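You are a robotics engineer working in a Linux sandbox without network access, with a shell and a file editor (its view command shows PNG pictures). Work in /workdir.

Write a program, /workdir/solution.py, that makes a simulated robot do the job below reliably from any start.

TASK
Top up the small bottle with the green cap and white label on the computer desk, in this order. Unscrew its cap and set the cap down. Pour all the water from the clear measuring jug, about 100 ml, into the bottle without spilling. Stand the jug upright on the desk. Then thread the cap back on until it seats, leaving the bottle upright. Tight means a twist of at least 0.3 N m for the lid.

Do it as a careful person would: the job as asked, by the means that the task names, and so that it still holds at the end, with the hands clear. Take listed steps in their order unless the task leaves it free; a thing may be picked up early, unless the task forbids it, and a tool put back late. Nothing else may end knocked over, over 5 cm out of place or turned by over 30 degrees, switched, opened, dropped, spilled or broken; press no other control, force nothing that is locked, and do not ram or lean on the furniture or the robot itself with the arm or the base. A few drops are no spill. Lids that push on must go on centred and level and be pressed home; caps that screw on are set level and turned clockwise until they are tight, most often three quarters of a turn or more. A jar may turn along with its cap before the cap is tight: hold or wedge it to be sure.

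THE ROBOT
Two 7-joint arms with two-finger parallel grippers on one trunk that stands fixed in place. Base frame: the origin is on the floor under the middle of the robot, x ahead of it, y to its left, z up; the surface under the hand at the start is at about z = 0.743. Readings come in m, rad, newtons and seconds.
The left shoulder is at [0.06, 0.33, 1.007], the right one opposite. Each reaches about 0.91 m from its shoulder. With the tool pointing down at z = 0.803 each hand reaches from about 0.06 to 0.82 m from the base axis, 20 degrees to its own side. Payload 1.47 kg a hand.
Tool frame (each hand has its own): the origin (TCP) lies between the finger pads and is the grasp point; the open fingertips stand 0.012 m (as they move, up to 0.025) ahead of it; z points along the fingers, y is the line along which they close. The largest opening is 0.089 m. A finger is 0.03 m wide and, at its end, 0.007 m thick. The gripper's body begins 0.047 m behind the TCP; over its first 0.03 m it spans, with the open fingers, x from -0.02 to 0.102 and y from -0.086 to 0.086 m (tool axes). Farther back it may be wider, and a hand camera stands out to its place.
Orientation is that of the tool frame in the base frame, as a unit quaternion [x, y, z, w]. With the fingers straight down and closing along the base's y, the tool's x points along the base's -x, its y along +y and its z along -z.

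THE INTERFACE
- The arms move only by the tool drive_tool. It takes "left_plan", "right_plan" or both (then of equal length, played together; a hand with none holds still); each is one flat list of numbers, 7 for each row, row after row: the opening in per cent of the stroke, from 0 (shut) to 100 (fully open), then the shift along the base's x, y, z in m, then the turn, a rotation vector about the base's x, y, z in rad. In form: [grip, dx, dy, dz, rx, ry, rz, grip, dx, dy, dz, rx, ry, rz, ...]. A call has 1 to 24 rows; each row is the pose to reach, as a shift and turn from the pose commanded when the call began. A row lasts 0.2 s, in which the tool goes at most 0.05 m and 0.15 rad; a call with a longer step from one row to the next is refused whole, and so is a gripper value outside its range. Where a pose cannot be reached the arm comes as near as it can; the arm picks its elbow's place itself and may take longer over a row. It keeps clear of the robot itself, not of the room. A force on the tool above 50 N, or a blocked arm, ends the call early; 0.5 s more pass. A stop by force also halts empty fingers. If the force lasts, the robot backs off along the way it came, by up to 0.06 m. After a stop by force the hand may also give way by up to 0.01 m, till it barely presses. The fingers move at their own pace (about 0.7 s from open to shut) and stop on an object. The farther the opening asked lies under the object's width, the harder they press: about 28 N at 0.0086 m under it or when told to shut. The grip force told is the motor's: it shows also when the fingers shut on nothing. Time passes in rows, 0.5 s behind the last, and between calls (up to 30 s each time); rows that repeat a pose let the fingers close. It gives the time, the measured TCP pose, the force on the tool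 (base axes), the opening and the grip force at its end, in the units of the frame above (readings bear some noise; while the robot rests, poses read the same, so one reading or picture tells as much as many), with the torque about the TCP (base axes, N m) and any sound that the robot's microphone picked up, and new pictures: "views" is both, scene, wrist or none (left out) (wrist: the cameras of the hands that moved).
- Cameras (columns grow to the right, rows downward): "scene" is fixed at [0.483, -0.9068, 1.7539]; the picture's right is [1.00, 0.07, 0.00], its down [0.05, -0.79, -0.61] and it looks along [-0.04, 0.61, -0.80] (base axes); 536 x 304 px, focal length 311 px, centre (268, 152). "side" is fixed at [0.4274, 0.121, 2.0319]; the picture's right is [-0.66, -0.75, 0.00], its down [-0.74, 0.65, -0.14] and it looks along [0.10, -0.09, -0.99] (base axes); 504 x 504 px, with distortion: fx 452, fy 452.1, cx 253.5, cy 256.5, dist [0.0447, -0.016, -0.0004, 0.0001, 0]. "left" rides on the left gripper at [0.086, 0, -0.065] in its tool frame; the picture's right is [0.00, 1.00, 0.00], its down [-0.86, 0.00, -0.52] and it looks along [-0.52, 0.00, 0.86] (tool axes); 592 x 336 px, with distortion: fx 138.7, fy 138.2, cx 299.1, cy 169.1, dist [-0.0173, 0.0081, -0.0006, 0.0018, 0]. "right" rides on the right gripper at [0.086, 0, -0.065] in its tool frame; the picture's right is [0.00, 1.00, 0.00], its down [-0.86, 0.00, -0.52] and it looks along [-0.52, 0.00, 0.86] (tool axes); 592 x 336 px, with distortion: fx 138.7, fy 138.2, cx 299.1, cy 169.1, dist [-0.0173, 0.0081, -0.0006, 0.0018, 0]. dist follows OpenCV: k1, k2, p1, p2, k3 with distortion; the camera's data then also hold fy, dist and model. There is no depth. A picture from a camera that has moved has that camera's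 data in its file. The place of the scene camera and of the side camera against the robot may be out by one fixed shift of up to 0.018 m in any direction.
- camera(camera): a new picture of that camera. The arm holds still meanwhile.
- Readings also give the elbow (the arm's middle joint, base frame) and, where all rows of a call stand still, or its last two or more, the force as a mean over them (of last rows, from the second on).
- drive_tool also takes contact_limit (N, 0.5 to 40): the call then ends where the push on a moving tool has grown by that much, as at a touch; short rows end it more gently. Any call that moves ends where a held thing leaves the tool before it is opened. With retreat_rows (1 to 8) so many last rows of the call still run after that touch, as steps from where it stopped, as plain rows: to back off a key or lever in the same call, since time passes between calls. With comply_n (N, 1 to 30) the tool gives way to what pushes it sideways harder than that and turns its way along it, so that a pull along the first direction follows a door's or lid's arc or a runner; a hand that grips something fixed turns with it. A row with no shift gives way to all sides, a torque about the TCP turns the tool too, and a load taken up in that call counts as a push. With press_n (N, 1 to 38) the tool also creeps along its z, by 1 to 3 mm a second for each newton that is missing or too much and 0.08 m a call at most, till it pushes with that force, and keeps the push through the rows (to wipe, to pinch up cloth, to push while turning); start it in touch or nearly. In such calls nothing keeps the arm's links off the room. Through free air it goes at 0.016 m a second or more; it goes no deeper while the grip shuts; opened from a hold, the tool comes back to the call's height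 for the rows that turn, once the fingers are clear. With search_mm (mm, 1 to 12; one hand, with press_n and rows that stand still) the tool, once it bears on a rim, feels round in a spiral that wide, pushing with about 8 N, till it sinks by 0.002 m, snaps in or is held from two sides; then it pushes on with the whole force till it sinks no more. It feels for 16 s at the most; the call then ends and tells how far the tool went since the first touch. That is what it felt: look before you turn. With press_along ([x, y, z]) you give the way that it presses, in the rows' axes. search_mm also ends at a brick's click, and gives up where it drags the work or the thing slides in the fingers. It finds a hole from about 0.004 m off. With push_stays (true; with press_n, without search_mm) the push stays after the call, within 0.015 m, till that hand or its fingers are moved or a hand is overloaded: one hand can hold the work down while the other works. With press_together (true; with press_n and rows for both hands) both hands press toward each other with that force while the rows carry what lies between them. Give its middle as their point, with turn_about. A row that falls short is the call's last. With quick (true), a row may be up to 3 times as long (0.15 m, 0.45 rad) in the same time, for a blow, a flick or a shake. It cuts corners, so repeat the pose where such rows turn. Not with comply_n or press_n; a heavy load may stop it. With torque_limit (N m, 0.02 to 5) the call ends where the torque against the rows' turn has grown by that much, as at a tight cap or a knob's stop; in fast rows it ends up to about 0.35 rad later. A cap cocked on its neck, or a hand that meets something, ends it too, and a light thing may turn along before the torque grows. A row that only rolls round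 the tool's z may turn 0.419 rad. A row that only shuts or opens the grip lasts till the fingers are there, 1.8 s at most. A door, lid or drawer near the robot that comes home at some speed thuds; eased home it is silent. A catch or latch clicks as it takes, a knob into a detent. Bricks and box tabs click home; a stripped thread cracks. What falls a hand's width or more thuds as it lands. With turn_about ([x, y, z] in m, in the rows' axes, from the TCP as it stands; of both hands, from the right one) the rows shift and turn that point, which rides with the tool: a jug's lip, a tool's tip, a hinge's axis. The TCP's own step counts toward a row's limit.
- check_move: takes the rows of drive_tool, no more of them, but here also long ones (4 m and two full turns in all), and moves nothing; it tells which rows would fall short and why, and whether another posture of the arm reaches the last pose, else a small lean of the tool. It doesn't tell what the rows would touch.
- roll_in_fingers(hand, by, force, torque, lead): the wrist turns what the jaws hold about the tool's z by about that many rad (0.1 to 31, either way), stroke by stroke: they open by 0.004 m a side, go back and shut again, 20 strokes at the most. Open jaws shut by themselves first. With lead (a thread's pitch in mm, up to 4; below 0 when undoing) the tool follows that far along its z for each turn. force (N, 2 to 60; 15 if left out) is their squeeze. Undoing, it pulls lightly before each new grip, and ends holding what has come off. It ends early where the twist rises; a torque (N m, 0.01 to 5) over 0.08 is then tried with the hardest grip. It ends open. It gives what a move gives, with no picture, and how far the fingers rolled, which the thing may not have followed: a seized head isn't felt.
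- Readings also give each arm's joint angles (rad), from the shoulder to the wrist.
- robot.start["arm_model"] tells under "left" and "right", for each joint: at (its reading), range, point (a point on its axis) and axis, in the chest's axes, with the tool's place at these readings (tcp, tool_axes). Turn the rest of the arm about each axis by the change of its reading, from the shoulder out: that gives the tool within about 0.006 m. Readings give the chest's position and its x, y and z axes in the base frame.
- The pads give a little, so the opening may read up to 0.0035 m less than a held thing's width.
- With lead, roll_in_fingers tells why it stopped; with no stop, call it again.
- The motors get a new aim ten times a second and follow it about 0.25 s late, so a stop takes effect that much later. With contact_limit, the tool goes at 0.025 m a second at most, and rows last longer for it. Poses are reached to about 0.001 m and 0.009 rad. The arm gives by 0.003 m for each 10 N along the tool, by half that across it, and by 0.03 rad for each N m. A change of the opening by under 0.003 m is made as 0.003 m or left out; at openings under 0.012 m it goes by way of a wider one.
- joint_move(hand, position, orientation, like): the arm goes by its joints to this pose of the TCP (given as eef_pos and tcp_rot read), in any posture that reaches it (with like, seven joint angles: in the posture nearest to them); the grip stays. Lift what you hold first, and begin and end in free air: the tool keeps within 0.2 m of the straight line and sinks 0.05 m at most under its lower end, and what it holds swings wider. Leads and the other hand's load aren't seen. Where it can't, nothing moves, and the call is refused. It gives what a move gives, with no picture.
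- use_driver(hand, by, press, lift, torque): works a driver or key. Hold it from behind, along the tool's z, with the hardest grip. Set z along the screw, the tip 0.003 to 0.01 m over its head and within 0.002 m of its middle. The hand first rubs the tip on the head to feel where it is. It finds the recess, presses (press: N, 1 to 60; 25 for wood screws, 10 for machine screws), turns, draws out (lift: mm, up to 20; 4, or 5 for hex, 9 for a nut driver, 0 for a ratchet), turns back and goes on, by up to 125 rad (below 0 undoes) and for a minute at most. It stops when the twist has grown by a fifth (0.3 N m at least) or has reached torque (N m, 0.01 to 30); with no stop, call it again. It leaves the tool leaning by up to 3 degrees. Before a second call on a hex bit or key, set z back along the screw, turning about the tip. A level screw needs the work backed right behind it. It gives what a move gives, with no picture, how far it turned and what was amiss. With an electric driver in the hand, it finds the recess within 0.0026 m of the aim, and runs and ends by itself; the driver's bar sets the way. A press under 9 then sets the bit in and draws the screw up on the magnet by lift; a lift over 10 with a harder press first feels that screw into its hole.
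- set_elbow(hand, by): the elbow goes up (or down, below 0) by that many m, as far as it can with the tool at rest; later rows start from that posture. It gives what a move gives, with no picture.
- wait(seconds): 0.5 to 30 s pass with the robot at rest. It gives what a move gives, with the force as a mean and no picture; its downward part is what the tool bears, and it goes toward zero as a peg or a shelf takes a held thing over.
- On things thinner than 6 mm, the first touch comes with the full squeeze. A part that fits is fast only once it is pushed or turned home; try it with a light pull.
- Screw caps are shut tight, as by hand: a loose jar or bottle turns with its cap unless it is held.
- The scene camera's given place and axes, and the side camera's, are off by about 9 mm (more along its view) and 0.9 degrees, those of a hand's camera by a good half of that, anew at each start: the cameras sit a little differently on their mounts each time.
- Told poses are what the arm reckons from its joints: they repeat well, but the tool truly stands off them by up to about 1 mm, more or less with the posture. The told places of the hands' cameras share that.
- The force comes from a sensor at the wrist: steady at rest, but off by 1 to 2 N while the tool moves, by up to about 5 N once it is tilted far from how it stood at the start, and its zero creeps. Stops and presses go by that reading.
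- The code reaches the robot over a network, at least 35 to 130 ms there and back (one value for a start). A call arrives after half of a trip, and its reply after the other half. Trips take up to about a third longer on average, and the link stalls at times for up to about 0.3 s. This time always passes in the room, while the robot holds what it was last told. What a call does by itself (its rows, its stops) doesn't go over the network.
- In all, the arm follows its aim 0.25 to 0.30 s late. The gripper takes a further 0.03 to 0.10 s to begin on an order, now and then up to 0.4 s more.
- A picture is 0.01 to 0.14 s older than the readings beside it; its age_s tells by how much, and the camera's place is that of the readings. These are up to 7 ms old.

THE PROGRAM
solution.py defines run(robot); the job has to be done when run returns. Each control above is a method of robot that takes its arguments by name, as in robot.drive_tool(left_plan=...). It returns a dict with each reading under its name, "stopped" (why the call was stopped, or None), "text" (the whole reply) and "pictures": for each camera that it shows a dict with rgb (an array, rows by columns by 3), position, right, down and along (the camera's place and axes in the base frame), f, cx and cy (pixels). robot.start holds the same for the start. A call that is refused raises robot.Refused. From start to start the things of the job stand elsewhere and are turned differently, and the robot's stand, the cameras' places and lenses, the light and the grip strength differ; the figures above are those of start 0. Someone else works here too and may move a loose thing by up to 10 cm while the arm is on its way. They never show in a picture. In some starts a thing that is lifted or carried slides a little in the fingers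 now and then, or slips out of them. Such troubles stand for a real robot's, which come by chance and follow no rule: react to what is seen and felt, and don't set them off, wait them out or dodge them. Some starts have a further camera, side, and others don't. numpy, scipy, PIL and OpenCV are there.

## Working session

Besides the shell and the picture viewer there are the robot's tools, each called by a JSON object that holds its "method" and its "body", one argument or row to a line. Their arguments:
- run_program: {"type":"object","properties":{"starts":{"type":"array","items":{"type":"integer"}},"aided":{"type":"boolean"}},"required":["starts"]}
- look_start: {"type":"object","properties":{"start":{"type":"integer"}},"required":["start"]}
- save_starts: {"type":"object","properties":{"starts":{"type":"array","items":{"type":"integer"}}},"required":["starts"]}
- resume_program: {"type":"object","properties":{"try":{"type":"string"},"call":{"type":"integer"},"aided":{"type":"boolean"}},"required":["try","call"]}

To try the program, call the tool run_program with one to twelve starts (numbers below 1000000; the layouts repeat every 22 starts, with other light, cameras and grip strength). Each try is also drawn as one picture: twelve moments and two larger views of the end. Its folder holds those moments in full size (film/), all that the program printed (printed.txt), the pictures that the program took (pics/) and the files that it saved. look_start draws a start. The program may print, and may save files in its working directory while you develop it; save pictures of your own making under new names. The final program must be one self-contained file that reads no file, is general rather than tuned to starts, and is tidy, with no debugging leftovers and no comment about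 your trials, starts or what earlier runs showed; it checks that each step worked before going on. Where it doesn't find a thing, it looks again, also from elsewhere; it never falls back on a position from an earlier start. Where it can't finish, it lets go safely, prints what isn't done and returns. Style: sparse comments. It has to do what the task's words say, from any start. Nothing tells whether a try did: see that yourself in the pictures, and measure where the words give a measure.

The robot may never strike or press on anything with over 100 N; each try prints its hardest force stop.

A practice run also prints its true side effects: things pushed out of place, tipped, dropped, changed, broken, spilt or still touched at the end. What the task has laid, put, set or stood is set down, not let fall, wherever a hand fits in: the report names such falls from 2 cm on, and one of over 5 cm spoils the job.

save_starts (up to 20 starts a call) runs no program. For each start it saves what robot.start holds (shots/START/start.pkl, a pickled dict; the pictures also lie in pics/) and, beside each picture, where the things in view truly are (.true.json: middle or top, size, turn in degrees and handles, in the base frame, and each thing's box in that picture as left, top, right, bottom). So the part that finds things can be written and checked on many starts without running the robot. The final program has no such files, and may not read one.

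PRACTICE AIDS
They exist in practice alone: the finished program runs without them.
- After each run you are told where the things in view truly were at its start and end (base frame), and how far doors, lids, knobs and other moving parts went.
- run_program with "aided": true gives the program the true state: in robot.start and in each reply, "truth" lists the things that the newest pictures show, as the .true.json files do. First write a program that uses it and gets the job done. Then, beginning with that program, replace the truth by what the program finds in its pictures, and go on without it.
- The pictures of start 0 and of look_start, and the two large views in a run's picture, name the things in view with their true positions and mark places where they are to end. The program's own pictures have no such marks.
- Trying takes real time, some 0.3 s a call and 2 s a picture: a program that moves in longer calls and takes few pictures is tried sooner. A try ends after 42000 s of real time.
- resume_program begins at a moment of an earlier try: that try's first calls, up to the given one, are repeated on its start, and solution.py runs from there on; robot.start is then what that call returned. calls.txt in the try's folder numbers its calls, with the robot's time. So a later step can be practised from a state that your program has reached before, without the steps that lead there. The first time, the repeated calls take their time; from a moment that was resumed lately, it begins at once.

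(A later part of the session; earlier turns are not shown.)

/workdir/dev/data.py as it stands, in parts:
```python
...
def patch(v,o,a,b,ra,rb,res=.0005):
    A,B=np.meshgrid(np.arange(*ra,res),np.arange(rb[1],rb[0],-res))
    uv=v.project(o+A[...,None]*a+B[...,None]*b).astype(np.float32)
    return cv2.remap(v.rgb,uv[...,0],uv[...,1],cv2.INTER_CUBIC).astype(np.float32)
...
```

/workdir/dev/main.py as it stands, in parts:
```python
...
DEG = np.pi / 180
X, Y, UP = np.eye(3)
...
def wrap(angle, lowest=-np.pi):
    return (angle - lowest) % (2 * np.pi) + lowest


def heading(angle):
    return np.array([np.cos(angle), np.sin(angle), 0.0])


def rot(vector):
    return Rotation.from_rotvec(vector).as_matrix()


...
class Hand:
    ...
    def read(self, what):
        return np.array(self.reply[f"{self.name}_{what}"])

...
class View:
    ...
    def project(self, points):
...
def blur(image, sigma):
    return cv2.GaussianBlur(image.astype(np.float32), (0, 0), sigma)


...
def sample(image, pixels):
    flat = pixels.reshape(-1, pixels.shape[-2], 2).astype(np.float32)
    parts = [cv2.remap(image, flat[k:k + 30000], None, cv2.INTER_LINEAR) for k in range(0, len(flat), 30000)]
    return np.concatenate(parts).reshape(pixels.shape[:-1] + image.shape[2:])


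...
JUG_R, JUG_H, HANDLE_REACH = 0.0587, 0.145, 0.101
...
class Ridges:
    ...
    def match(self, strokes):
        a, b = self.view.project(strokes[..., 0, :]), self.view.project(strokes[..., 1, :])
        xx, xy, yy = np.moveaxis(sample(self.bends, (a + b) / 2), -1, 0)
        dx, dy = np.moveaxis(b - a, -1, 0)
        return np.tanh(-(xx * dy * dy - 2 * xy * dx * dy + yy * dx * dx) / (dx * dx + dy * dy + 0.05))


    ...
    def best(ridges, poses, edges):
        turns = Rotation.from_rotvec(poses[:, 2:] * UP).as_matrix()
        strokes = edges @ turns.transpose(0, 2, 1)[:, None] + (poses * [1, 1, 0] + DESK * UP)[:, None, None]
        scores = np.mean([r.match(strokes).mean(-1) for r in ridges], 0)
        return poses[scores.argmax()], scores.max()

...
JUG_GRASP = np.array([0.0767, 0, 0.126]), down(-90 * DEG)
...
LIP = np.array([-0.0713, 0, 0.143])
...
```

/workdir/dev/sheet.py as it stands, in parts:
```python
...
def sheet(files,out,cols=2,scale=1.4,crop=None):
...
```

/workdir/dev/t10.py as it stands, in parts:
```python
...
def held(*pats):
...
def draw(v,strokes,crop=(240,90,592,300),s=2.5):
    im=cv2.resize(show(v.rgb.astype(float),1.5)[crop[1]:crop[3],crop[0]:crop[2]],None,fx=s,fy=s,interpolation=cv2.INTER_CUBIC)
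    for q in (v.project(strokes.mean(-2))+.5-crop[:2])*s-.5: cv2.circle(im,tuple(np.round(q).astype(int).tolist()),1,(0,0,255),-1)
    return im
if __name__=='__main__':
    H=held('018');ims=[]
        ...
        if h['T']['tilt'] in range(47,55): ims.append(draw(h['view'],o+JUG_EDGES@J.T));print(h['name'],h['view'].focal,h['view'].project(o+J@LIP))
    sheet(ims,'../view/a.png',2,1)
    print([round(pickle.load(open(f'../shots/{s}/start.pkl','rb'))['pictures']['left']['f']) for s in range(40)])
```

View /workdir/view/a.png

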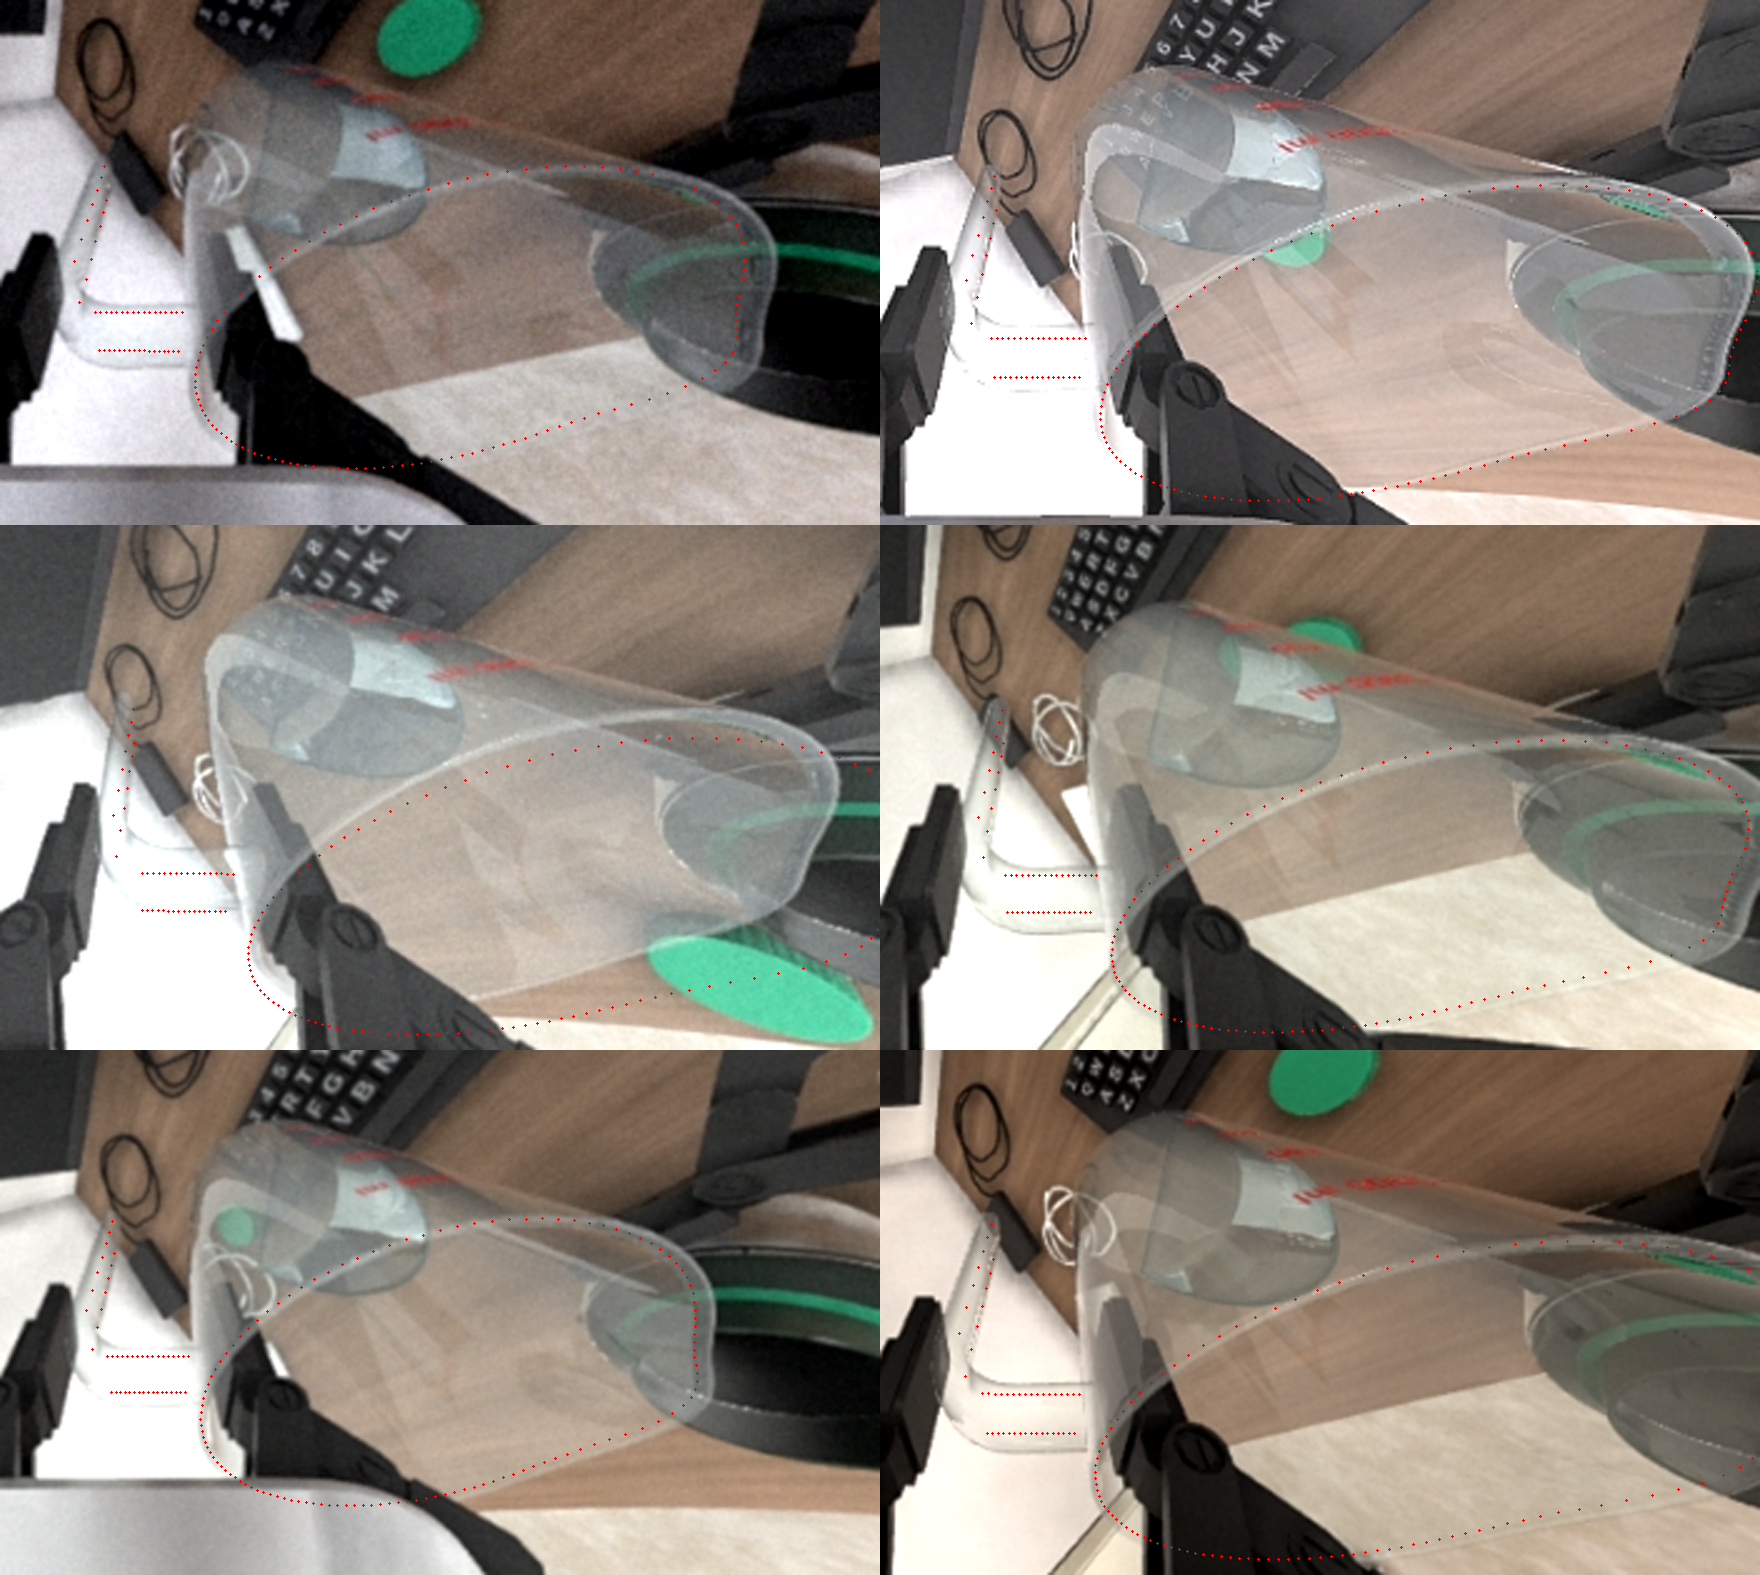

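```bash
cd /workdir/dev && cat > t11.py <<'E'
from t10 import *
H=[h for h in held('018') if h['w']>.0494]
# mean appearance in model space: tangent plane at -105 deg, base plane, rim plane
out=[]
for kind in range(4):
    acc=[]
    for h in H:
        J=h['R']@JUG_GRASP[1].T;o=h['p']-J@JUG_GRASP[0];v=h['view']
        if kind<2: im=patch(v,o,J@heading([-105,8][kind]*DEG),J@UP,(.03,.08),(-.01,.16),.00025)
        else: im=patch(v,o+J@UP*[0,.145][kind-2],J@X,J@Y,(-.08,.08),(-.085,.085),.00025)
        g=np.sqrt(np.maximum(im@[.1,.3,.6],0));acc.append(np.clip(g-blur(g,12),-.5,.5))
    out.append(np.clip(np.mean(acc,0)*350+128,0,255).astype(np.uint8))
    o_=out[-1]
    o_[::40,::4]=255;o_[::4,::40]=255
cv2.imwrite('../view/a.png',np.hstack(out))
E
python3 t11.py
```

```text
(no output)
```

View /workdir/view/a.png

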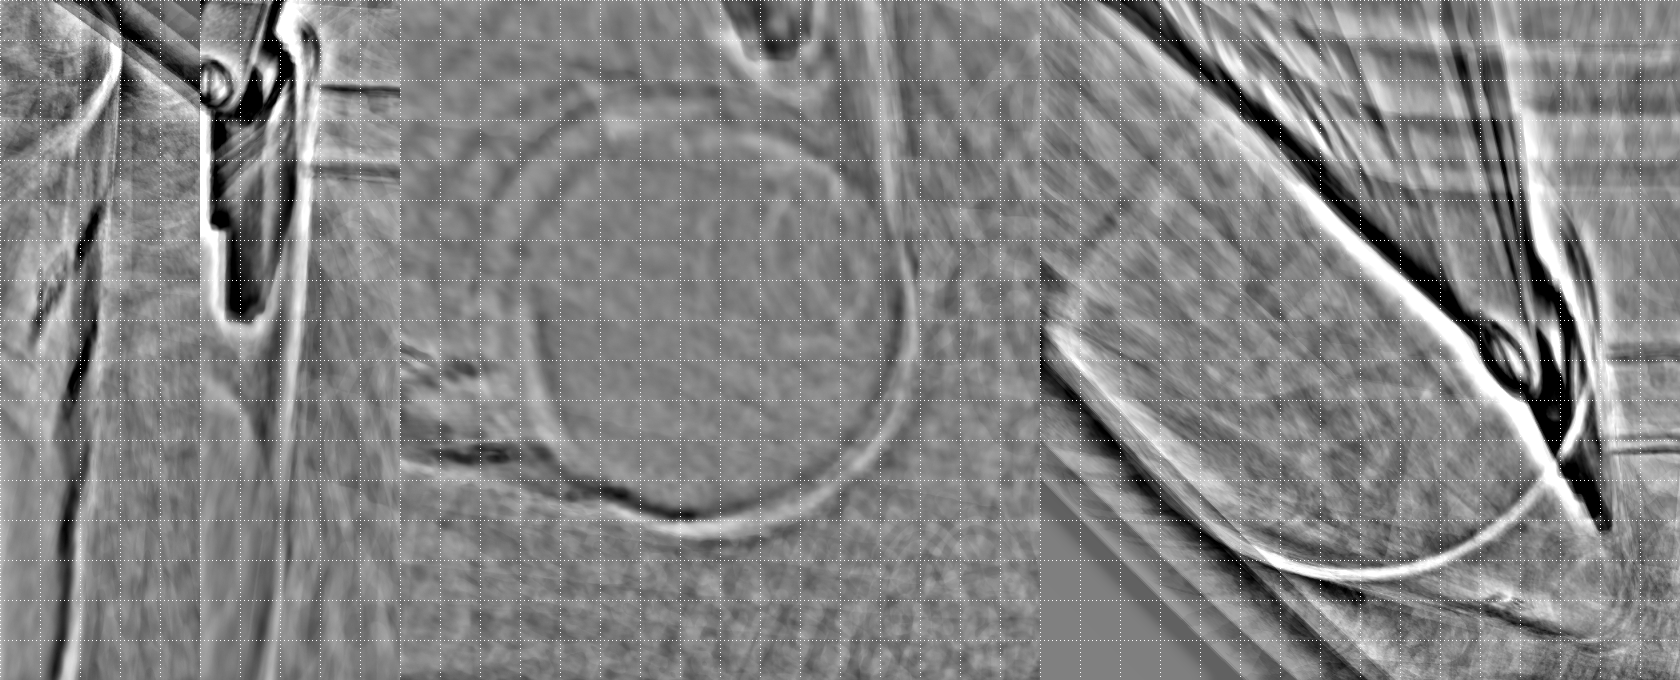

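```bash
cd /workdir/dev && cat > t12.py <<'E'
from t10 import *
def rim(first,last,count,radius=JUG_R):
    a=np.linspace(first,last,count)
    return np.array([JUG_H*UP+(radius+0.0116*np.exp(-((abs(x)-180)/17)**2))*heading(x*DEG) for x in a])
def strokes(*curves): return np.vstack([np.stack([c[:-1],c[1:]],1) for c in curves])
def wall(a,z): return (0.049+0.011*z/JUG_H)*heading(a*DEG)+z*UP
LINES=strokes(rim(-35,-165,41))
OUT=strokes(np.linspace(wall(8,.125),wall(8,0),13),np.array([wall(a,0) for a in np.linspace(8,-105,9)]),np.linspace(wall(-105,0),wall(-105,.14),19),rim(-115,-255,29,.06))
HANDLE=strokes(np.linspace([.062,-.01,.1317],[.088,-.01,.1317],5),np.linspace([.062,.01,.1378],[.088,.01,.1378],5))
class Edges(Ridges):
    def __init__(s,view,sigma):
        super().__init__(view,sigma)
        image=blur(np.sqrt(view.rgb@[0.1,0.3,0.6]),sigma)
        sl=np.stack([cv2.Sobel(image,-1,*o) for o in((1,0),(0,1))],-1)
        s.slopes=sl/(np.linalg.norm(sl,axis=-1,keepdims=True)+1.0/sigma)
    def step(s,st):
        a,b=s.view.project(st[...,0,:]),s.view.project(st[...,1,:])
        gx,gy=np.moveaxis(sample(s.slopes,(a+b)/2),-1,0);dx,dy=np.moveaxis(b-a,-1,0)
        n=np.hypot(dx,dy)+.05
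        across,along=(gy*dx-gx*dy)/n,(gx*dx+gy*dy)/n
        return np.maximum(np.maximum(across,-.5*across)-np.abs(along),0)
SPREAD=np.array([.001,.0025,.004,.04,.05,.04])
def fit_held(view,o,J,x0=np.zeros(6),seed=0):
    rng=np.random.default_rng(seed);piv=JUG_GRASP[0]
    def placed(xs,st):
        T=Rotation.from_rotvec(xs[:,3:]).as_matrix().transpose(0,2,1)[:,None]
        return ((st-piv)@T+(piv+xs[:,:3])[:,None,None])@J.T+o
    xs=x0+rng.normal(size=(3000,6))*SPREAD;xs[0]=x0
    for sigma,sh in((3.5,.35),(3,.25),(2.5,.17),(2,.11),(1.6,.07),(1.4,.04),(1.4,.02)):
        e=Edges(view,sigma)
        parts=[e.match(placed(xs,LINES)).mean(-1),e.step(placed(xs,OUT)).mean(-1),np.abs(e.match(placed(xs,HANDLE))).mean(-1)]
        sc=parts[0]+2*parts[1]+.1*parts[2]-.01*(((xs-x0)/SPREAD)**2).sum(1)
        k=np.argsort(-sc)[:30];best=xs[k];top=sc[k[0]],[p[k[0]] for p in parts]
        xs=np.vstack([best,np.repeat(best,40,0)+rng.normal(size=(1200,6))*SPREAD*sh])
    return best[0],top,placed(best[:1],np.vstack([LINES,OUT,HANDLE]))[0]
if __name__=='__main__':
    ims=[];name=None
    for h in held(*sys.argv[1:]):
        J=h['R']@JUG_GRASP[1].T;o=h['p']-J@JUG_GRASP[0];t=time.time()
        x,top,st=fit_held(h['view'],o,J);x2=fit_held(h['view'],o,J,seed=1)[0]
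        at=lambda x,q:rot(x[3:])@(q-JUG_GRASP[0])+JUG_GRASP[0]+x[:3]
        C=np.array([.0147,0,.0725]);tc=(np.array(h['T']['centre'])-o)@J
        if h['name']!=name: name=h['name'];xr=x;tr=tc;print(name)
        print(f"{h['n']} t{h['T']['tilt']:3} sc {top[0]:.2f}",np.array(top[1])*10,x[:3]*1000,x[3:]/DEG,'lip',(at(x,LIP)-at(xr,LIP))*1000,'rep %.1f'%(np.linalg.norm(at(x,LIP)-at(x2,LIP))*1000),'cerr',(at(x,C)-at(xr,C)-tc+tr)*1000,'%.1fs'%((time.time()-t)/2))
        if h['w']<.0494: ims.append(draw(h['view'],st))
    sheet(ims[:6],'../view/a.png',2,.9)
E
python3 t12.py 018
```

```text
018_start0
60 t  0 sc 1.52 [8.8 2.7 9.2] [-0.3  0.7  1. ] [0.  0.9 0.8] lip [0. 0. 0.] rep 0.6 cerr [0. 0. 0.] 0.4s
63 t  0 sc 1.52 [9.4 2.6 7.3] [ 0.7 -0.1  1.3] [-0.4  0.9  0.7] lip [ 1.  -0.5  0.3] rep 3.2 cerr [ 0.8 -1.5  0.6] 0.4s
65 t 14 sc 1.68 [9.1 3.5 8. ] [ 0.9 -0.8  2.9] [0.7 0.4 0. ] lip [1.1 0.2 0.7] rep 0.5 cerr [1.2 0.5 1.8] 0.4s
69 t 49 sc 1.86 [9.8 4.  8.9] [-0.2 -0.6  0.5] [-0.5  0.8 -0.1] lip [ 0.1  1.1 -0.7] rep 0.3 cerr [-0.9 -0.7  0.3] 0.4s
72 t 57 sc 2.03 [9.9 4.8 9. ] [ 0.  -1.8  1. ] [-0.3  1.  -0.7] lip [0.4 1.5 0.4] rep 0.2 cerr [-0.4 -1.4  1. ] 0.4s
77 t118 sc 1.28 [6.  3.1 9.9] [-0.1  1.1  0.6] [ 3.   0.6 -2.1] lip [ 0.2  7.  -0.8] rep 4.9 cerr [0.2 6.7 0.6] 0.4s
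84 t  0 sc 1.49 [9.  2.5 9.4] [-0.8 -0.1  0.2] [0.1 1.  0.2] lip [-0.4  0.7 -0.3] rep 0.5 cerr [-1.5  0.1 -0. ] 0.4s
018_start1
62 t  0 sc 1.46 [7.5 3.4 9.3] [0.1 1.7 4.8] [ 5.5  0.1 -1.1] lip [0. 0. 0.] rep 1.0 cerr [0. 0. 0.] 0.4s
65 t  0 sc 1.47 [6.7 4.2 4.5] [-0.9  2.7  4.5] [ 4.6 -1.1 -0.4] lip [-1.3 -0.5 -3.5] rep 1.3 cerr [ 0.4 -0.4 -0.9] 0.4s
67 t 15 sc 1.72 [8.2 4.  9.8] [ 0.5 -1.   1.2] [ 0.2 -0.4 -0.2] lip [ 0.3 -3.5 -5.2] rep 0.7 cerr [ 1.4 -9.1 -3.4] 0.4s
71 t 50 sc 1.95 [10.   4.3  9.5] [-0.1 -0.6 -0.6] [ 0.4 -0.  -0.5] lip [-0.2 -2.3 -5.8] rep 0.5 cerr [-0.6 -9.  -3.9] 0.4s
74 t 57 sc 2.25 [10.   5.8  9.6] [ 0.3 -1.4  0.7] [ 0.4 -0.1 -0.7] lip [ 0.2 -2.8 -4.8] rep 0.4 cerr [ 0.4 -8.5 -3.7] 0.4s
79 t118 sc 1.88 [9.5 4.2 9.9] [ 0.3 -0.   0.6] [ 0.7 -0.   0.5] lip [ 0.2 -4.5 -4.6] rep 1.3 cerr [ 0.8 -8.2 -3.5] 0.4s
86 t  0 sc 1.50 [6.8 4.3 6.1] [-0.9  2.8  5.3] [ 5.2 -2.1 -0.6] lip [-1.5 -0.  -5.2] rep 1.2 cerr [ 1.3  0.3 -0.8] 0.4s
018_start17
60 t  0 sc 1.20 [5.9 2.7 8.5] [-0.6  0.1 -0.2] [ 0.4  0.3 -0.3] lip [0. 0. 0.] rep 1.2 cerr [0. 0. 0.] 0.4s
63 t  0 sc 1.18 [6.1 2.6 7.7] [-0.1  3.  -0.1] [0.3 0.2 1.7] lip [ 0.6 -2.1 -0.1] rep 1.6 cerr [0.1 1.4 0.5] 0.4s
65 t 15 sc 1.17 [6.6 2.4 6. ] [0.3 3.3 2.2] [ 1.9 -0.7  1.8] lip [ 0.7 -2.7 -0.5] rep 0.4 cerr [1.5 1.4 2.1] 0.4s
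69 t 53 sc 2.19 [9.9 5.8 8.5] [-1.6 -2.8 -3. ] [-0.3 -2.6 -1.4] lip [ -1.7   0.2 -10.5] rep 0.5 cerr [-0.1 -1.8  1.7] 0.4s
73 t 59 sc 2.34 [9.8 6.5 8.8] [-0.4 -2.6 -2.2] [-0.1 -2.5 -1.1] lip [-0.5 -0.6 -9.4] rep 0.8 cerr [ 1.5 -2.3  1.9] 0.4s
78 t120 sc 1.93 [9.5 4.5 9.8] [-0.2 -2.6 -2.3] [ 0.1 -2.1 -1.1] lip [-0.2 -0.5 -8.2] rep 0.5 cerr [ 1.1 -1.7  2. ] 0.4s
87 t  5 sc 1.63 [9.1 3.6 6.4] [ 0.5 -3.3 -5.2] [-0.3 -3.7 -1.6] lip [  0.3   0.2 -15.4] rep 0.9 cerr [ 1.5 -0.5  1.5] 0.4s
018_start21
61 t  0 sc 1.18 [7.  2.2 6.6] [0.2 1.8 2.9] [ 1.  -0.3  2.2] lip [0. 0. 0.] rep 3.8 cerr [0. 0. 0.] 0.4s
64 t  0 sc 1.21 [6.8 2.2 9.2] [-0.   0.1  1.1] [ 0.5 -0.  -0.4] lip [-0.2  5.2 -0.9] rep 4.7 cerr [-0.3  1.8 -0.6] 0.4s
66 t 15 sc 1.54 [7.6 3.5 9.4] [ 0.2 -1.   2.1] [ 0.6 -0.3  0. ] lip [-0.1  3.  -0.5] rep 0.5 cerr [-0.1 -0.6  0. ] 0.4s
70 t 50 sc 1.54 [7.7 3.5 9.4] [-0.5 -2.5  0.9] [ 0.3  0.2 -1.3] lip [-0.6  5.  -0.5] rep 0.6 cerr [-1.9 -0.9 -0.5] 0.4s
73 t 57 sc 1.64 [7.8 3.8 9.8] [-0.7 -0.7  1. ] [ 0.3  0.2 -0. ] lip [-0.8  3.5 -0.4] rep 0.4 cerr [-1.8 -0.8 -0.2] 0.4s
78 t118 sc 1.42 [6.5 3.7 8.4] [-0.7  4.4  0. ] [2.7 0.4 0.7] lip [-0.8  6.  -1. ] rep 0.9 cerr [-2.1  7.  -0.8] 0.4s
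018_start7
60 t  0 sc 1.77 [8.8 4.  9.5] [1.  0.7 2.6] [ 0.2 -0.5  0.6] lip [0. 0. 0.] rep 0.2 cerr [0. 0. 0.] 0.4s
63 t  0 sc 1.80 [9.6 3.8 8.9] [0.4 1.5 2.6] [ 0.9 -0.7  1.3] lip [-0.6 -1.2 -0.7] rep 0.3 cerr [-0.5  0.8 -0.3] 0.4s
66 t 15 sc 1.84 [9.8 3.9 8.6] [0.2 0.1 2.8] [ 1.  -0.5  0.5] lip [-0.8 -0.6  0.1] rep 0.2 cerr [-1.  -0.6  0.5] 0.4s
70 t 50 sc 2.19 [9.9 5.5 9.4] [-0.3  0.5  1. ] [0.4 0.3 0.6] lip [-1.  -0.1  0.3] rep 0.2 cerr [-2.6 -0.7 -0.4] 0.4s
73 t 57 sc 2.28 [10.   6.   9.1] [-0.5 -1.6  0.6] [-0.3  0.3 -0.6] lip [-1.2  1.   0. ] rep 1.0 cerr [-2.2 -0.9 -0.4] 0.4s
78 t118 sc 1.68 [8.  4.  9.7] [-0.1  0.  -2. ] [ 1.1  1.4 -1.6] lip [-0.5  4.7  0.1] rep 0.6 cerr [-3.7  2.5 -2.2] 0.4s
86 t  4 sc 1.78 [8.7 4.2 9.5] [-0.6 -0.8 -0.4] [ 0.1 -3.7  0. ] lip [ -2.2  -0.  -11.4] rep 0.3 cerr [-1.1  0.1 -0.3] 0.4s
018_start8
60 t  0 sc 1.08 [6.  2.  9.9] [-0.1  2.4  0.1] [0.4 0.8 1.5] lip [0. 0. 0.] rep 5.8 cerr [0. 0. 0.] 0.4s
63 t  0 sc 1.13 [5.8 2.3 9.5] [-0.1  1.7  1.5] [0.5 0.2 1.8] lip [-0.2 -1.7 -0.1] rep 6.2 cerr [ 1.  -1.5  0.5] 0.4s
65 t 15 sc 1.11 [5.2 2.5 9.6] [ 0.5 -0.3  1.2] [ 1.1  0.3 -0.3] lip [ 0.3  1.7 -0.2] rep 0.4 cerr [ 0.8 -0.5  0.6] 0.4s
69 t 50 sc 1.27 [5.7 3.  9.8] [-0.4 -0.3  1. ] [0.  0.2 0.4] lip [-0.5  0.2 -0.4] rep 0.3 cerr [-0.7 -1.6  0.7] 0.4s
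72 t 57 sc 1.38 [6.  3.6 9.4] [0.1 2.6 0.2] [-0.   0.7  2.6] lip [ 0.3 -2.6 -0. ] rep 1.4 cerr [-0.3 -0.9 -0.1] 0.4s
77 t118 sc 1.39 [ 5.9  3.6 10. ] [-0.1  0.7 -0.3] [ 2.3  0.4 -1.3] lip [-0.2  5.  -1.2] rep 0.2 cerr [-0.7  4.4 -0.7] 0.4s
```

View /workdir/view/a.png

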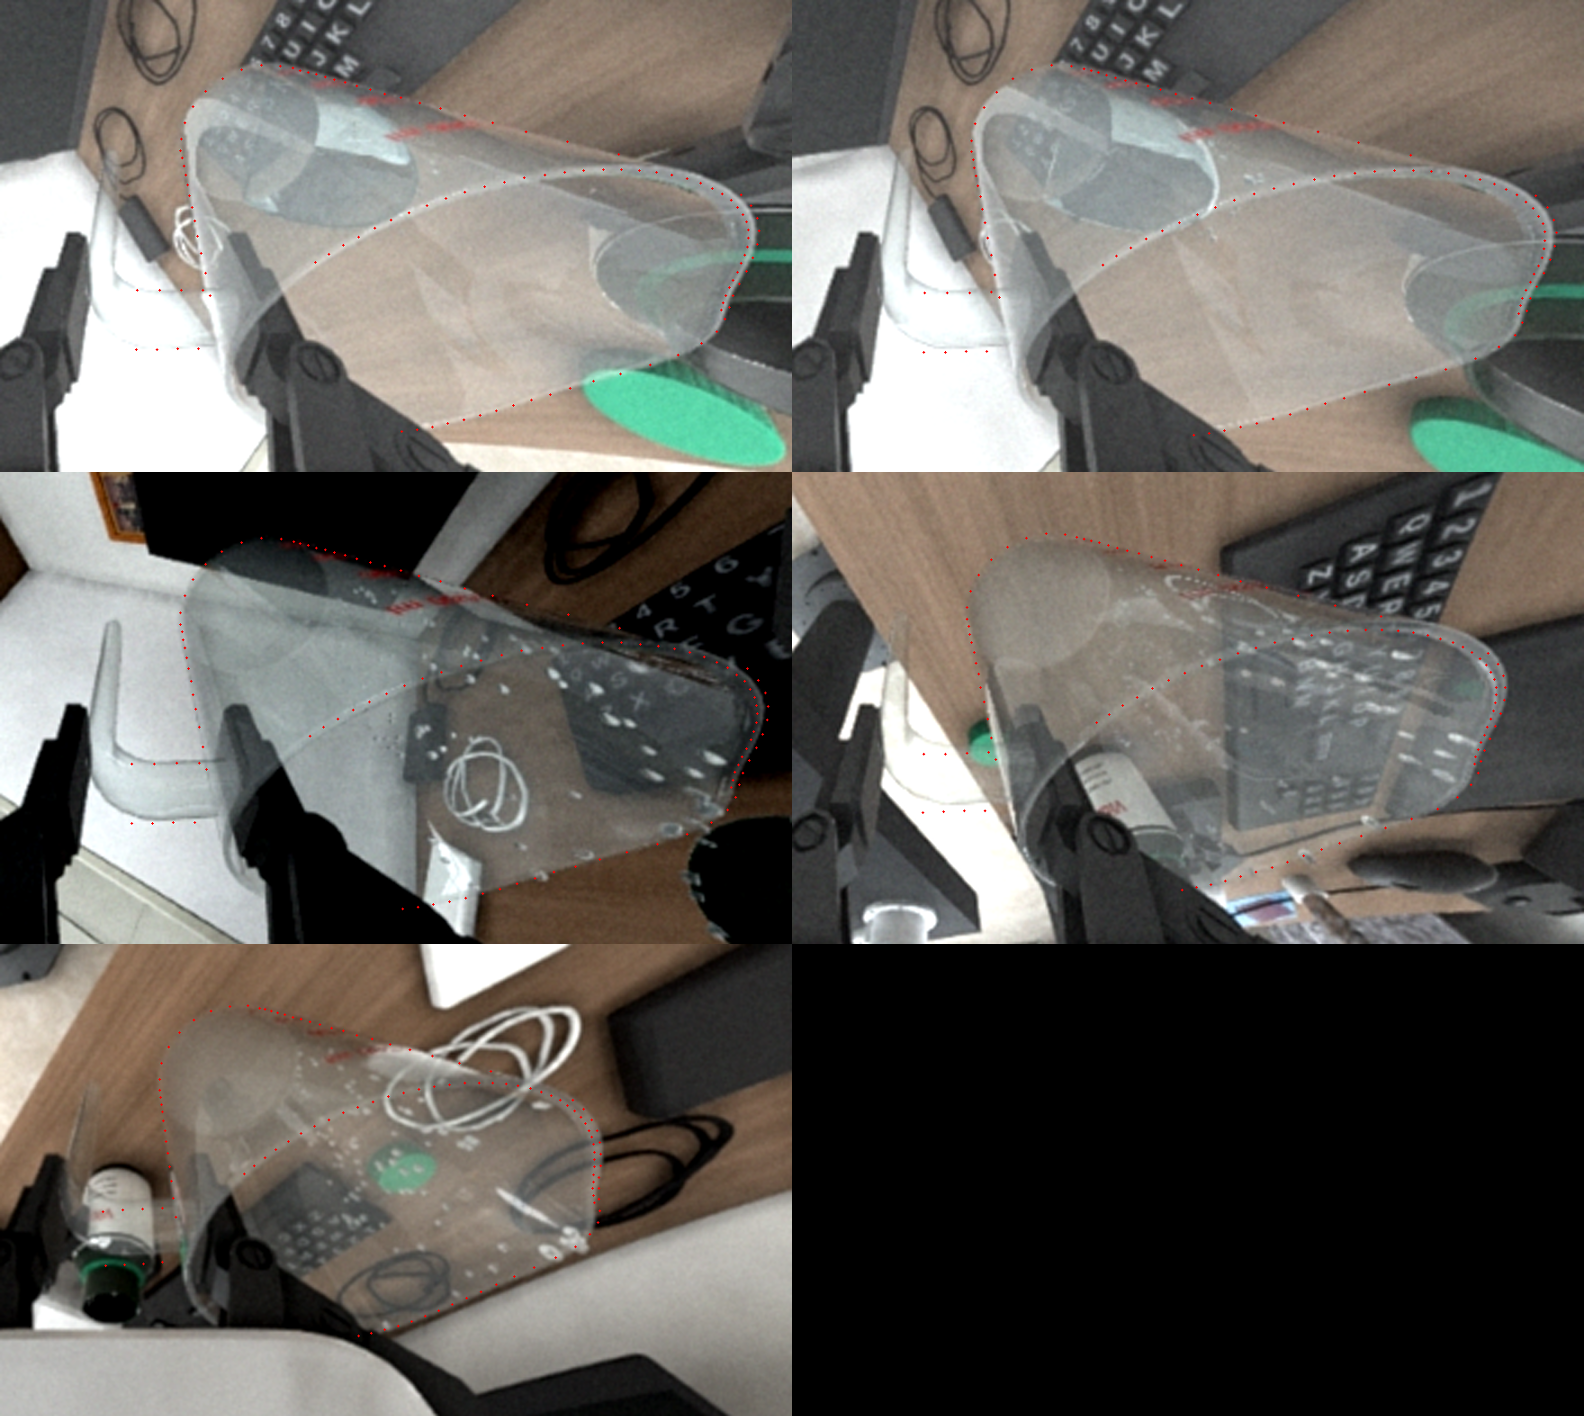

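```bash
cd /workdir/dev && python3 - <<'E'
import re
s=open('t12.py').read()
s=s.replace("np.abs(e.match(placed(xs,HANDLE))).mean(-1)","e.step(placed(xs,HANDLE)).mean(-1)").replace("+.1*parts[2]","+.5*parts[2]")
s=s.replace("HANDLE=strokes(np.linspace([.062,-.01,.1317],[.088,-.01,.1317],5),np.linspace([.062,.01,.1378],[.088,.01,.1378],5))","HANDLE=strokes(np.linspace([.064,-.0105,.1314],[.086,-.0105,.1314],5),np.linspace([.086,.011,.1382],[.064,.011,.1382],5))")
s=s.replace("SPREAD=np.array([.001,.0025,.004,.04,.05,.04])","SPREAD=np.array([.001,.0035,.004,.02,.05,.045])")
s=s[:s.index("if __name__")]+'''
def true_x(h,o,J):
    T=h['T'];C=np.array([.0147,0,.0725])
    def err(x):
        R=J@rot(x[3:]);r=list((o+J@at(x,C)-T['centre'])/.0004)
        if 'handles' in T: r+=list((o+J@at(x,HP)-T['handles'][0])/.0004)
        r+=[wrap(np.arctan2(R[1,0],R[0,0])-T['yaw']*DEG)/DEG/.4,(np.arccos(min(R[2,2],1))/DEG-T['tilt'])/.4]
        return np.r_[r,x/SPREAD]
    return least_squares(err,np.ones(6)*1e-4,x_scale=SPREAD).x
at=lambda x,q:rot(x[3:])@(q-JUG_GRASP[0])+JUG_GRASP[0]+x[:3]
HP=np.array([.0947,0,.0775])
if __name__=='__main__':
    ims=[];name=None;hs=[]
    for h in held(*sys.argv[1:]):
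        J=h['R']@JUG_GRASP[1].T;o=h['p']-J@JUG_GRASP[0];t=time.time()
        if h['w']>.0494 and 'handles' in h['T']: hs.append((h['T']['handles'][0]-o)@J)
        if h['T']['tilt']>100: continue
        x,top,st=fit_held(h['view'],o,J);x2=fit_held(h['view'],o,J,seed=1)[0];xt=true_x(h,o,J)
        if h['name']!=name: name=h['name'];print(name)
        print(f"{h['n']} t{h['T']['tilt']:3} sc {top[0]:.2f}",np.array(top[1])*10,'true lip',(at(xt,LIP)-LIP)*1000,'err',(at(x,LIP)-at(xt,LIP))*1000,(x-xt)[3:]/DEG,'rep %.1f'%(np.linalg.norm(at(x,LIP)-at(x2,LIP))*1000))
    print(np.mean(hs,0)*1000)
'''
open('t12.py','w').write(s)
E
python3 t12.py 018
```

```text
018_start0
60 t  0 sc 1.66 [8.9 2.7 4.7] true lip [-0.2  1.4  0.9] err [ 1.1 -2.7  2.7] [0.  1.4 1.3] rep 2.6
63 t  0 sc 1.74 [8.9 2.7 6.1] true lip [-0.4  1.6  0.2] err [ 0.8 -1.4  3.4] [0.2 1.4 0.1] rep 0.5
65 t 14 sc 1.71 [8.8 3.5 3.1] true lip [ 0.2 -0.4  1. ] err [-1.2  0.3  2.2] [ 0.8  1.1 -0.2] rep 0.1
69 t 49 sc 2.07 [9.9 4.  5.9] true lip [0.7 1.  0.2] err [-0.8 -1.1  2.3] [-0.3  1.2  0.6] rep 0.3
72 t 57 sc 2.22 [9.8 4.8 5.5] true lip [-0.2  0.7 -0.2] err [ 0.7 -0.4  3.9] [-0.   1.4 -0.4] rep 0.3
84 t  0 sc 1.70 [9.2 2.4 6.1] true lip [0.  0.3 0.2] err [-0.3 -0.8  2.8] [0.  1.6 0.4] rep 0.6
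018_start1
62 t  0 sc 1.50 [8.4 2.5 3.9] true lip [ 0.   1.1 -0.3] err [-0.1 -4.7  1.6] [ 1.7 -0.1  3.2] rep 3.5
65 t  0 sc 1.44 [8.2 2.7 1.7] true lip [-0.2  1.1 -0.8] err [-0.6  0.5  1.1] [ 0.3  0.  -0.8] rep 0.4
67 t 15 sc 1.81 [8.3 3.9 4.3] true lip [ 0.   1.7 -1.1] err [ 0.1 -1.1  1.4] [-0.1  0.9 -0.1] rep 1.0
71 t 50 sc 2.09 [9.9 4.3 5.1] true lip [ 0.3  2.5 -2.5] err [-0.5 -2.   2.1] [0.6 1.4 0.4] rep 0.3
74 t 57 sc 2.40 [10.   5.7  5.3] true lip [-0.2  1.  -1.5] err [ 1.  -0.5  2.2] [ 0.4  1.1 -0.4] rep 1.5
86 t  0 sc 1.39 [6.5 4.1 1.7] true lip [-0.3  0.3 -1.3] err [-0.2  3.7  1.8] [ 4.5 -0.8 -1.4] rep 6.7
018_start17
60 t  0 sc 1.33 [5.9 2.6 4.2] true lip [-0.4 -0.3 -0.4] err [0.4 2.2 1.4] [ 0.4  1.2 -0.7] rep 0.7
63 t  0 sc 1.32 [5.6 2.7 4.5] true lip [-0.1 -1.2 -0.8] err [0.6 2.9 1.8] [-0.   1.3 -1.2] rep 1.6
65 t 15 sc 1.37 [6.1 2.5 5.4] true lip [-0.2  0.3 -1.3] err [-0.7  0.4  1.8] [0.1 1.3 0.1] rep 0.2
69 t 53 sc 2.26 [9.8 5.8 3. ] true lip [ -2.2   2.3 -12.9] err [ 0.7 -1.7  3.4] [0.1 1.6 0.5] rep 0.5
73 t 59 sc 2.45 [9.9 6.6 3.4] true lip [ -1.9   1.7 -11.3] err [ 1.4 -0.7  2.8] [-0.3  1.3 -0. ] rep 1.1
87 t  5 sc 1.70 [9.1 3.6 3.9] true lip [ -1.7   5.3 -17.9] err [ 2.3 -0.3  3.7] [ 0.2  1.7 -0.1] rep 0.7
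018_start21
61 t  0 sc 1.36 [7.4 1.9 5.2] true lip [-0.1  2.5  1. ] err [ 0.6 -0.6  1.2] [0.5 0.8 0. ] rep 0.3
64 t  0 sc 1.42 [6.8 2.2 6.1] true lip [-0.5 -0.1  0. ] err [1.  2.3 1.5] [ 0.4  0.8 -1.1] rep 0.4
66 t 15 sc 1.56 [7.6 3.6 1.9] true lip [-0.4  2.5 -0.1] err [ 1.  -3.4  1.7] [0.5 0.7 0.7] rep 0.5
70 t 50 sc 1.68 [7.8 3.3 5.1] true lip [-0.   1.8 -0.7] err [-1.  -3.   1.9] [0.4 1.4 1.1] rep 2.0
73 t 57 sc 1.81 [7.9 3.9 5.2] true lip [-0.5  1.9 -0.8] err [ 0.1 -0.6  2.6] [ 0.2  1.1 -0.9] rep 0.7
018_start7
60 t  0 sc 1.77 [8.9 4.  1.9] true lip [-0.3  1.1 -0. ] err [ 1.3 -2.   1.6] [0.4 0.3 1.4] rep 0.4
63 t  0 sc 1.72 [9.5 3.3 2.5] true lip [-0.3  0.6 -0.4] err [ 1.  -0.9  1.4] [-0.1  0.8  0.5] rep 1.5
66 t 15 sc 1.88 [9.8 3.8 3.4] true lip [-0.4  2.  -0.5] err [-0.8 -1.1  1.8] [1.  1.  0.1] rep 0.3
70 t 50 sc 2.28 [9.9 5.5 4.1] true lip [-0.2  1.2 -0.8] err [-0.5 -1.7  2.2] [0.  1.4 1. ] rep 0.5
73 t 57 sc 2.44 [10.   6.   4.8] true lip [-0.7  0.2 -1.2] err [1.1 0.1 2.9] [-0.3  1.3 -0.3] rep 0.1
86 t  4 sc 1.77 [8.7 4.2 1.8] true lip [ -1.9   3.1 -11.8] err [ 0.2 -4.   1.7] [0.5 0.6 2.9] rep 3.6
018_start8
60 t  0 sc 1.24 [6.1 1.9 5.2] true lip [-0.6  1.4 -0. ] err [ 0.9 -2.8  1.9] [0.3 1.4 2.1] rep 2.4
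63 t  0 sc 1.35 [5.6 2.4 6.6] true lip [-0.9  2.4  0.4] err [ 0.1 -2.6  1.3] [0.5 0.9 0.6] rep 0.5
65 t 15 sc 1.18 [4.9 2.7 3.4] true lip [-0.6  2.5 -0.1] err [ 1.2 -2.6  2.2] [-0.1  1.3  0.1] rep 0.2
69 t 50 sc 1.45 [5.7 2.9 6. ] true lip [-0.6  2.6 -1. ] err [ 0.4 -3.6  2.7] [0.3 1.7 1.3] rep 0.1
72 t 57 sc 1.57 [5.7 3.4 6.3] true lip [-0.3  2.1 -0.2] err [ 0.4 -3.3  1.9] [0.3 1.4 1.4] rep 0.5
[95.4 -0.8 79.9]
```

```bash
cd /workdir/dev && sed -i 's/HP=np.array(\[.0947,0,.0775\])/HP=np.array([.0954,0,.0799])/' t12.py && python3 t12.py 018 | grep -E "t (49|5.|1.) |t  [45]" | cut -c1-140
```

```text
65 t 14 sc 1.71 [8.8 3.5 3.1] true lip [ 0.8 -0.3  1.6] err [-1.7  0.3  1.6] [ 0.8  0.3 -0.2] rep 0.1
69 t 49 sc 2.07 [9.9 4.  5.9] true lip [1.3 0.9 0.8] err [-1.4 -1.1  1.8] [-0.4  0.4  0.6] rep 0.3
72 t 57 sc 2.22 [9.8 4.8 5.5] true lip [0.4 0.6 0.3] err [ 0.2 -0.3  3.4] [-0.1  0.6 -0.4] rep 0.3
67 t 15 sc 1.81 [8.3 3.9 4.3] true lip [ 0.6  1.9 -0.6] err [-0.4 -1.3  0.8] [ 0.   0.1 -0.1] rep 1.0
71 t 50 sc 2.09 [9.9 4.3 5.1] true lip [ 0.8  2.5 -2. ] err [-1.  -2.   1.5] [0.6 0.6 0.4] rep 0.3
74 t 57 sc 2.40 [10.   5.7  5.3] true lip [ 0.3  0.9 -0.9] err [ 0.5 -0.5  1.7] [ 0.4  0.3 -0.4] rep 1.5
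65 t 15 sc 1.37 [6.1 2.5 5.4] true lip [ 0.4  0.2 -0.7] err [-1.2  0.5  1.2] [0.  0.5 0.1] rep 0.2
69 t 53 sc 2.26 [9.8 5.8 3. ] true lip [ -1.7   2.2 -12.3] err [ 0.2 -1.6  2.9] [-0.   0.8  0.5] rep 0.5
73 t 59 sc 2.45 [9.9 6.6 3.4] true lip [ -1.4   1.5 -10.7] err [ 0.9 -0.5  2.2] [-0.6  0.5 -0. ] rep 1.1
87 t  5 sc 1.70 [9.1 3.6 3.9] true lip [ -1.2   5.7 -17.3] err [ 1.7 -0.7  3.1] [ 0.5  0.9 -0.1] rep 0.7
66 t 15 sc 1.56 [7.6 3.6 1.9] true lip [0.1 2.4 0.4] err [ 0.4 -3.3  1.2] [ 0.5 -0.1  0.7] rep 0.5
70 t 50 sc 1.68 [7.8 3.3 5.1] true lip [ 0.5  1.8 -0.2] err [-1.6 -3.   1.4] [0.4 0.6 1.1] rep 2.0
73 t 57 sc 1.81 [7.9 3.9 5.2] true lip [ 0.   1.9 -0.3] err [-0.4 -0.6  2. ] [ 0.1  0.4 -0.8] rep 0.7
66 t 15 sc 1.88 [9.8 3.8 3.4] true lip [0.1 2.  0. ] err [-1.4 -1.1  1.3] [1.  0.2 0.1] rep 0.3
70 t 50 sc 2.28 [9.9 5.5 4.1] true lip [ 0.3  1.1 -0.2] err [-1.  -1.6  1.6] [-0.1  0.6  1. ] rep 0.5
73 t 57 sc 2.44 [10.   6.   4.8] true lip [-0.2  0.1 -0.6] err [0.5 0.2 2.4] [-0.4  0.5 -0.3] rep 0.1
86 t  4 sc 1.77 [8.7 4.2 1.8] true lip [ -1.4   3.2 -11.3] err [-0.3 -4.1  1.2] [ 0.5 -0.2  3. ] rep 3.6
65 t 15 sc 1.18 [4.9 2.7 3.4] true lip [-0.   2.5  0.5] err [ 0.7 -2.5  1.6] [-0.1  0.5  0.1] rep 0.2
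69 t 50 sc 1.45 [5.7 2.9 6. ] true lip [-0.1  2.5 -0.5] err [-0.1 -3.5  2.1] [0.2 0.9 1.3] rep 0.1
72 t 57 sc 1.57 [5.7 3.4 6.3] true lip [0.2 2.  0.3] err [-0.2 -3.2  1.3] [0.2 0.6 1.5] rep 0.5
```

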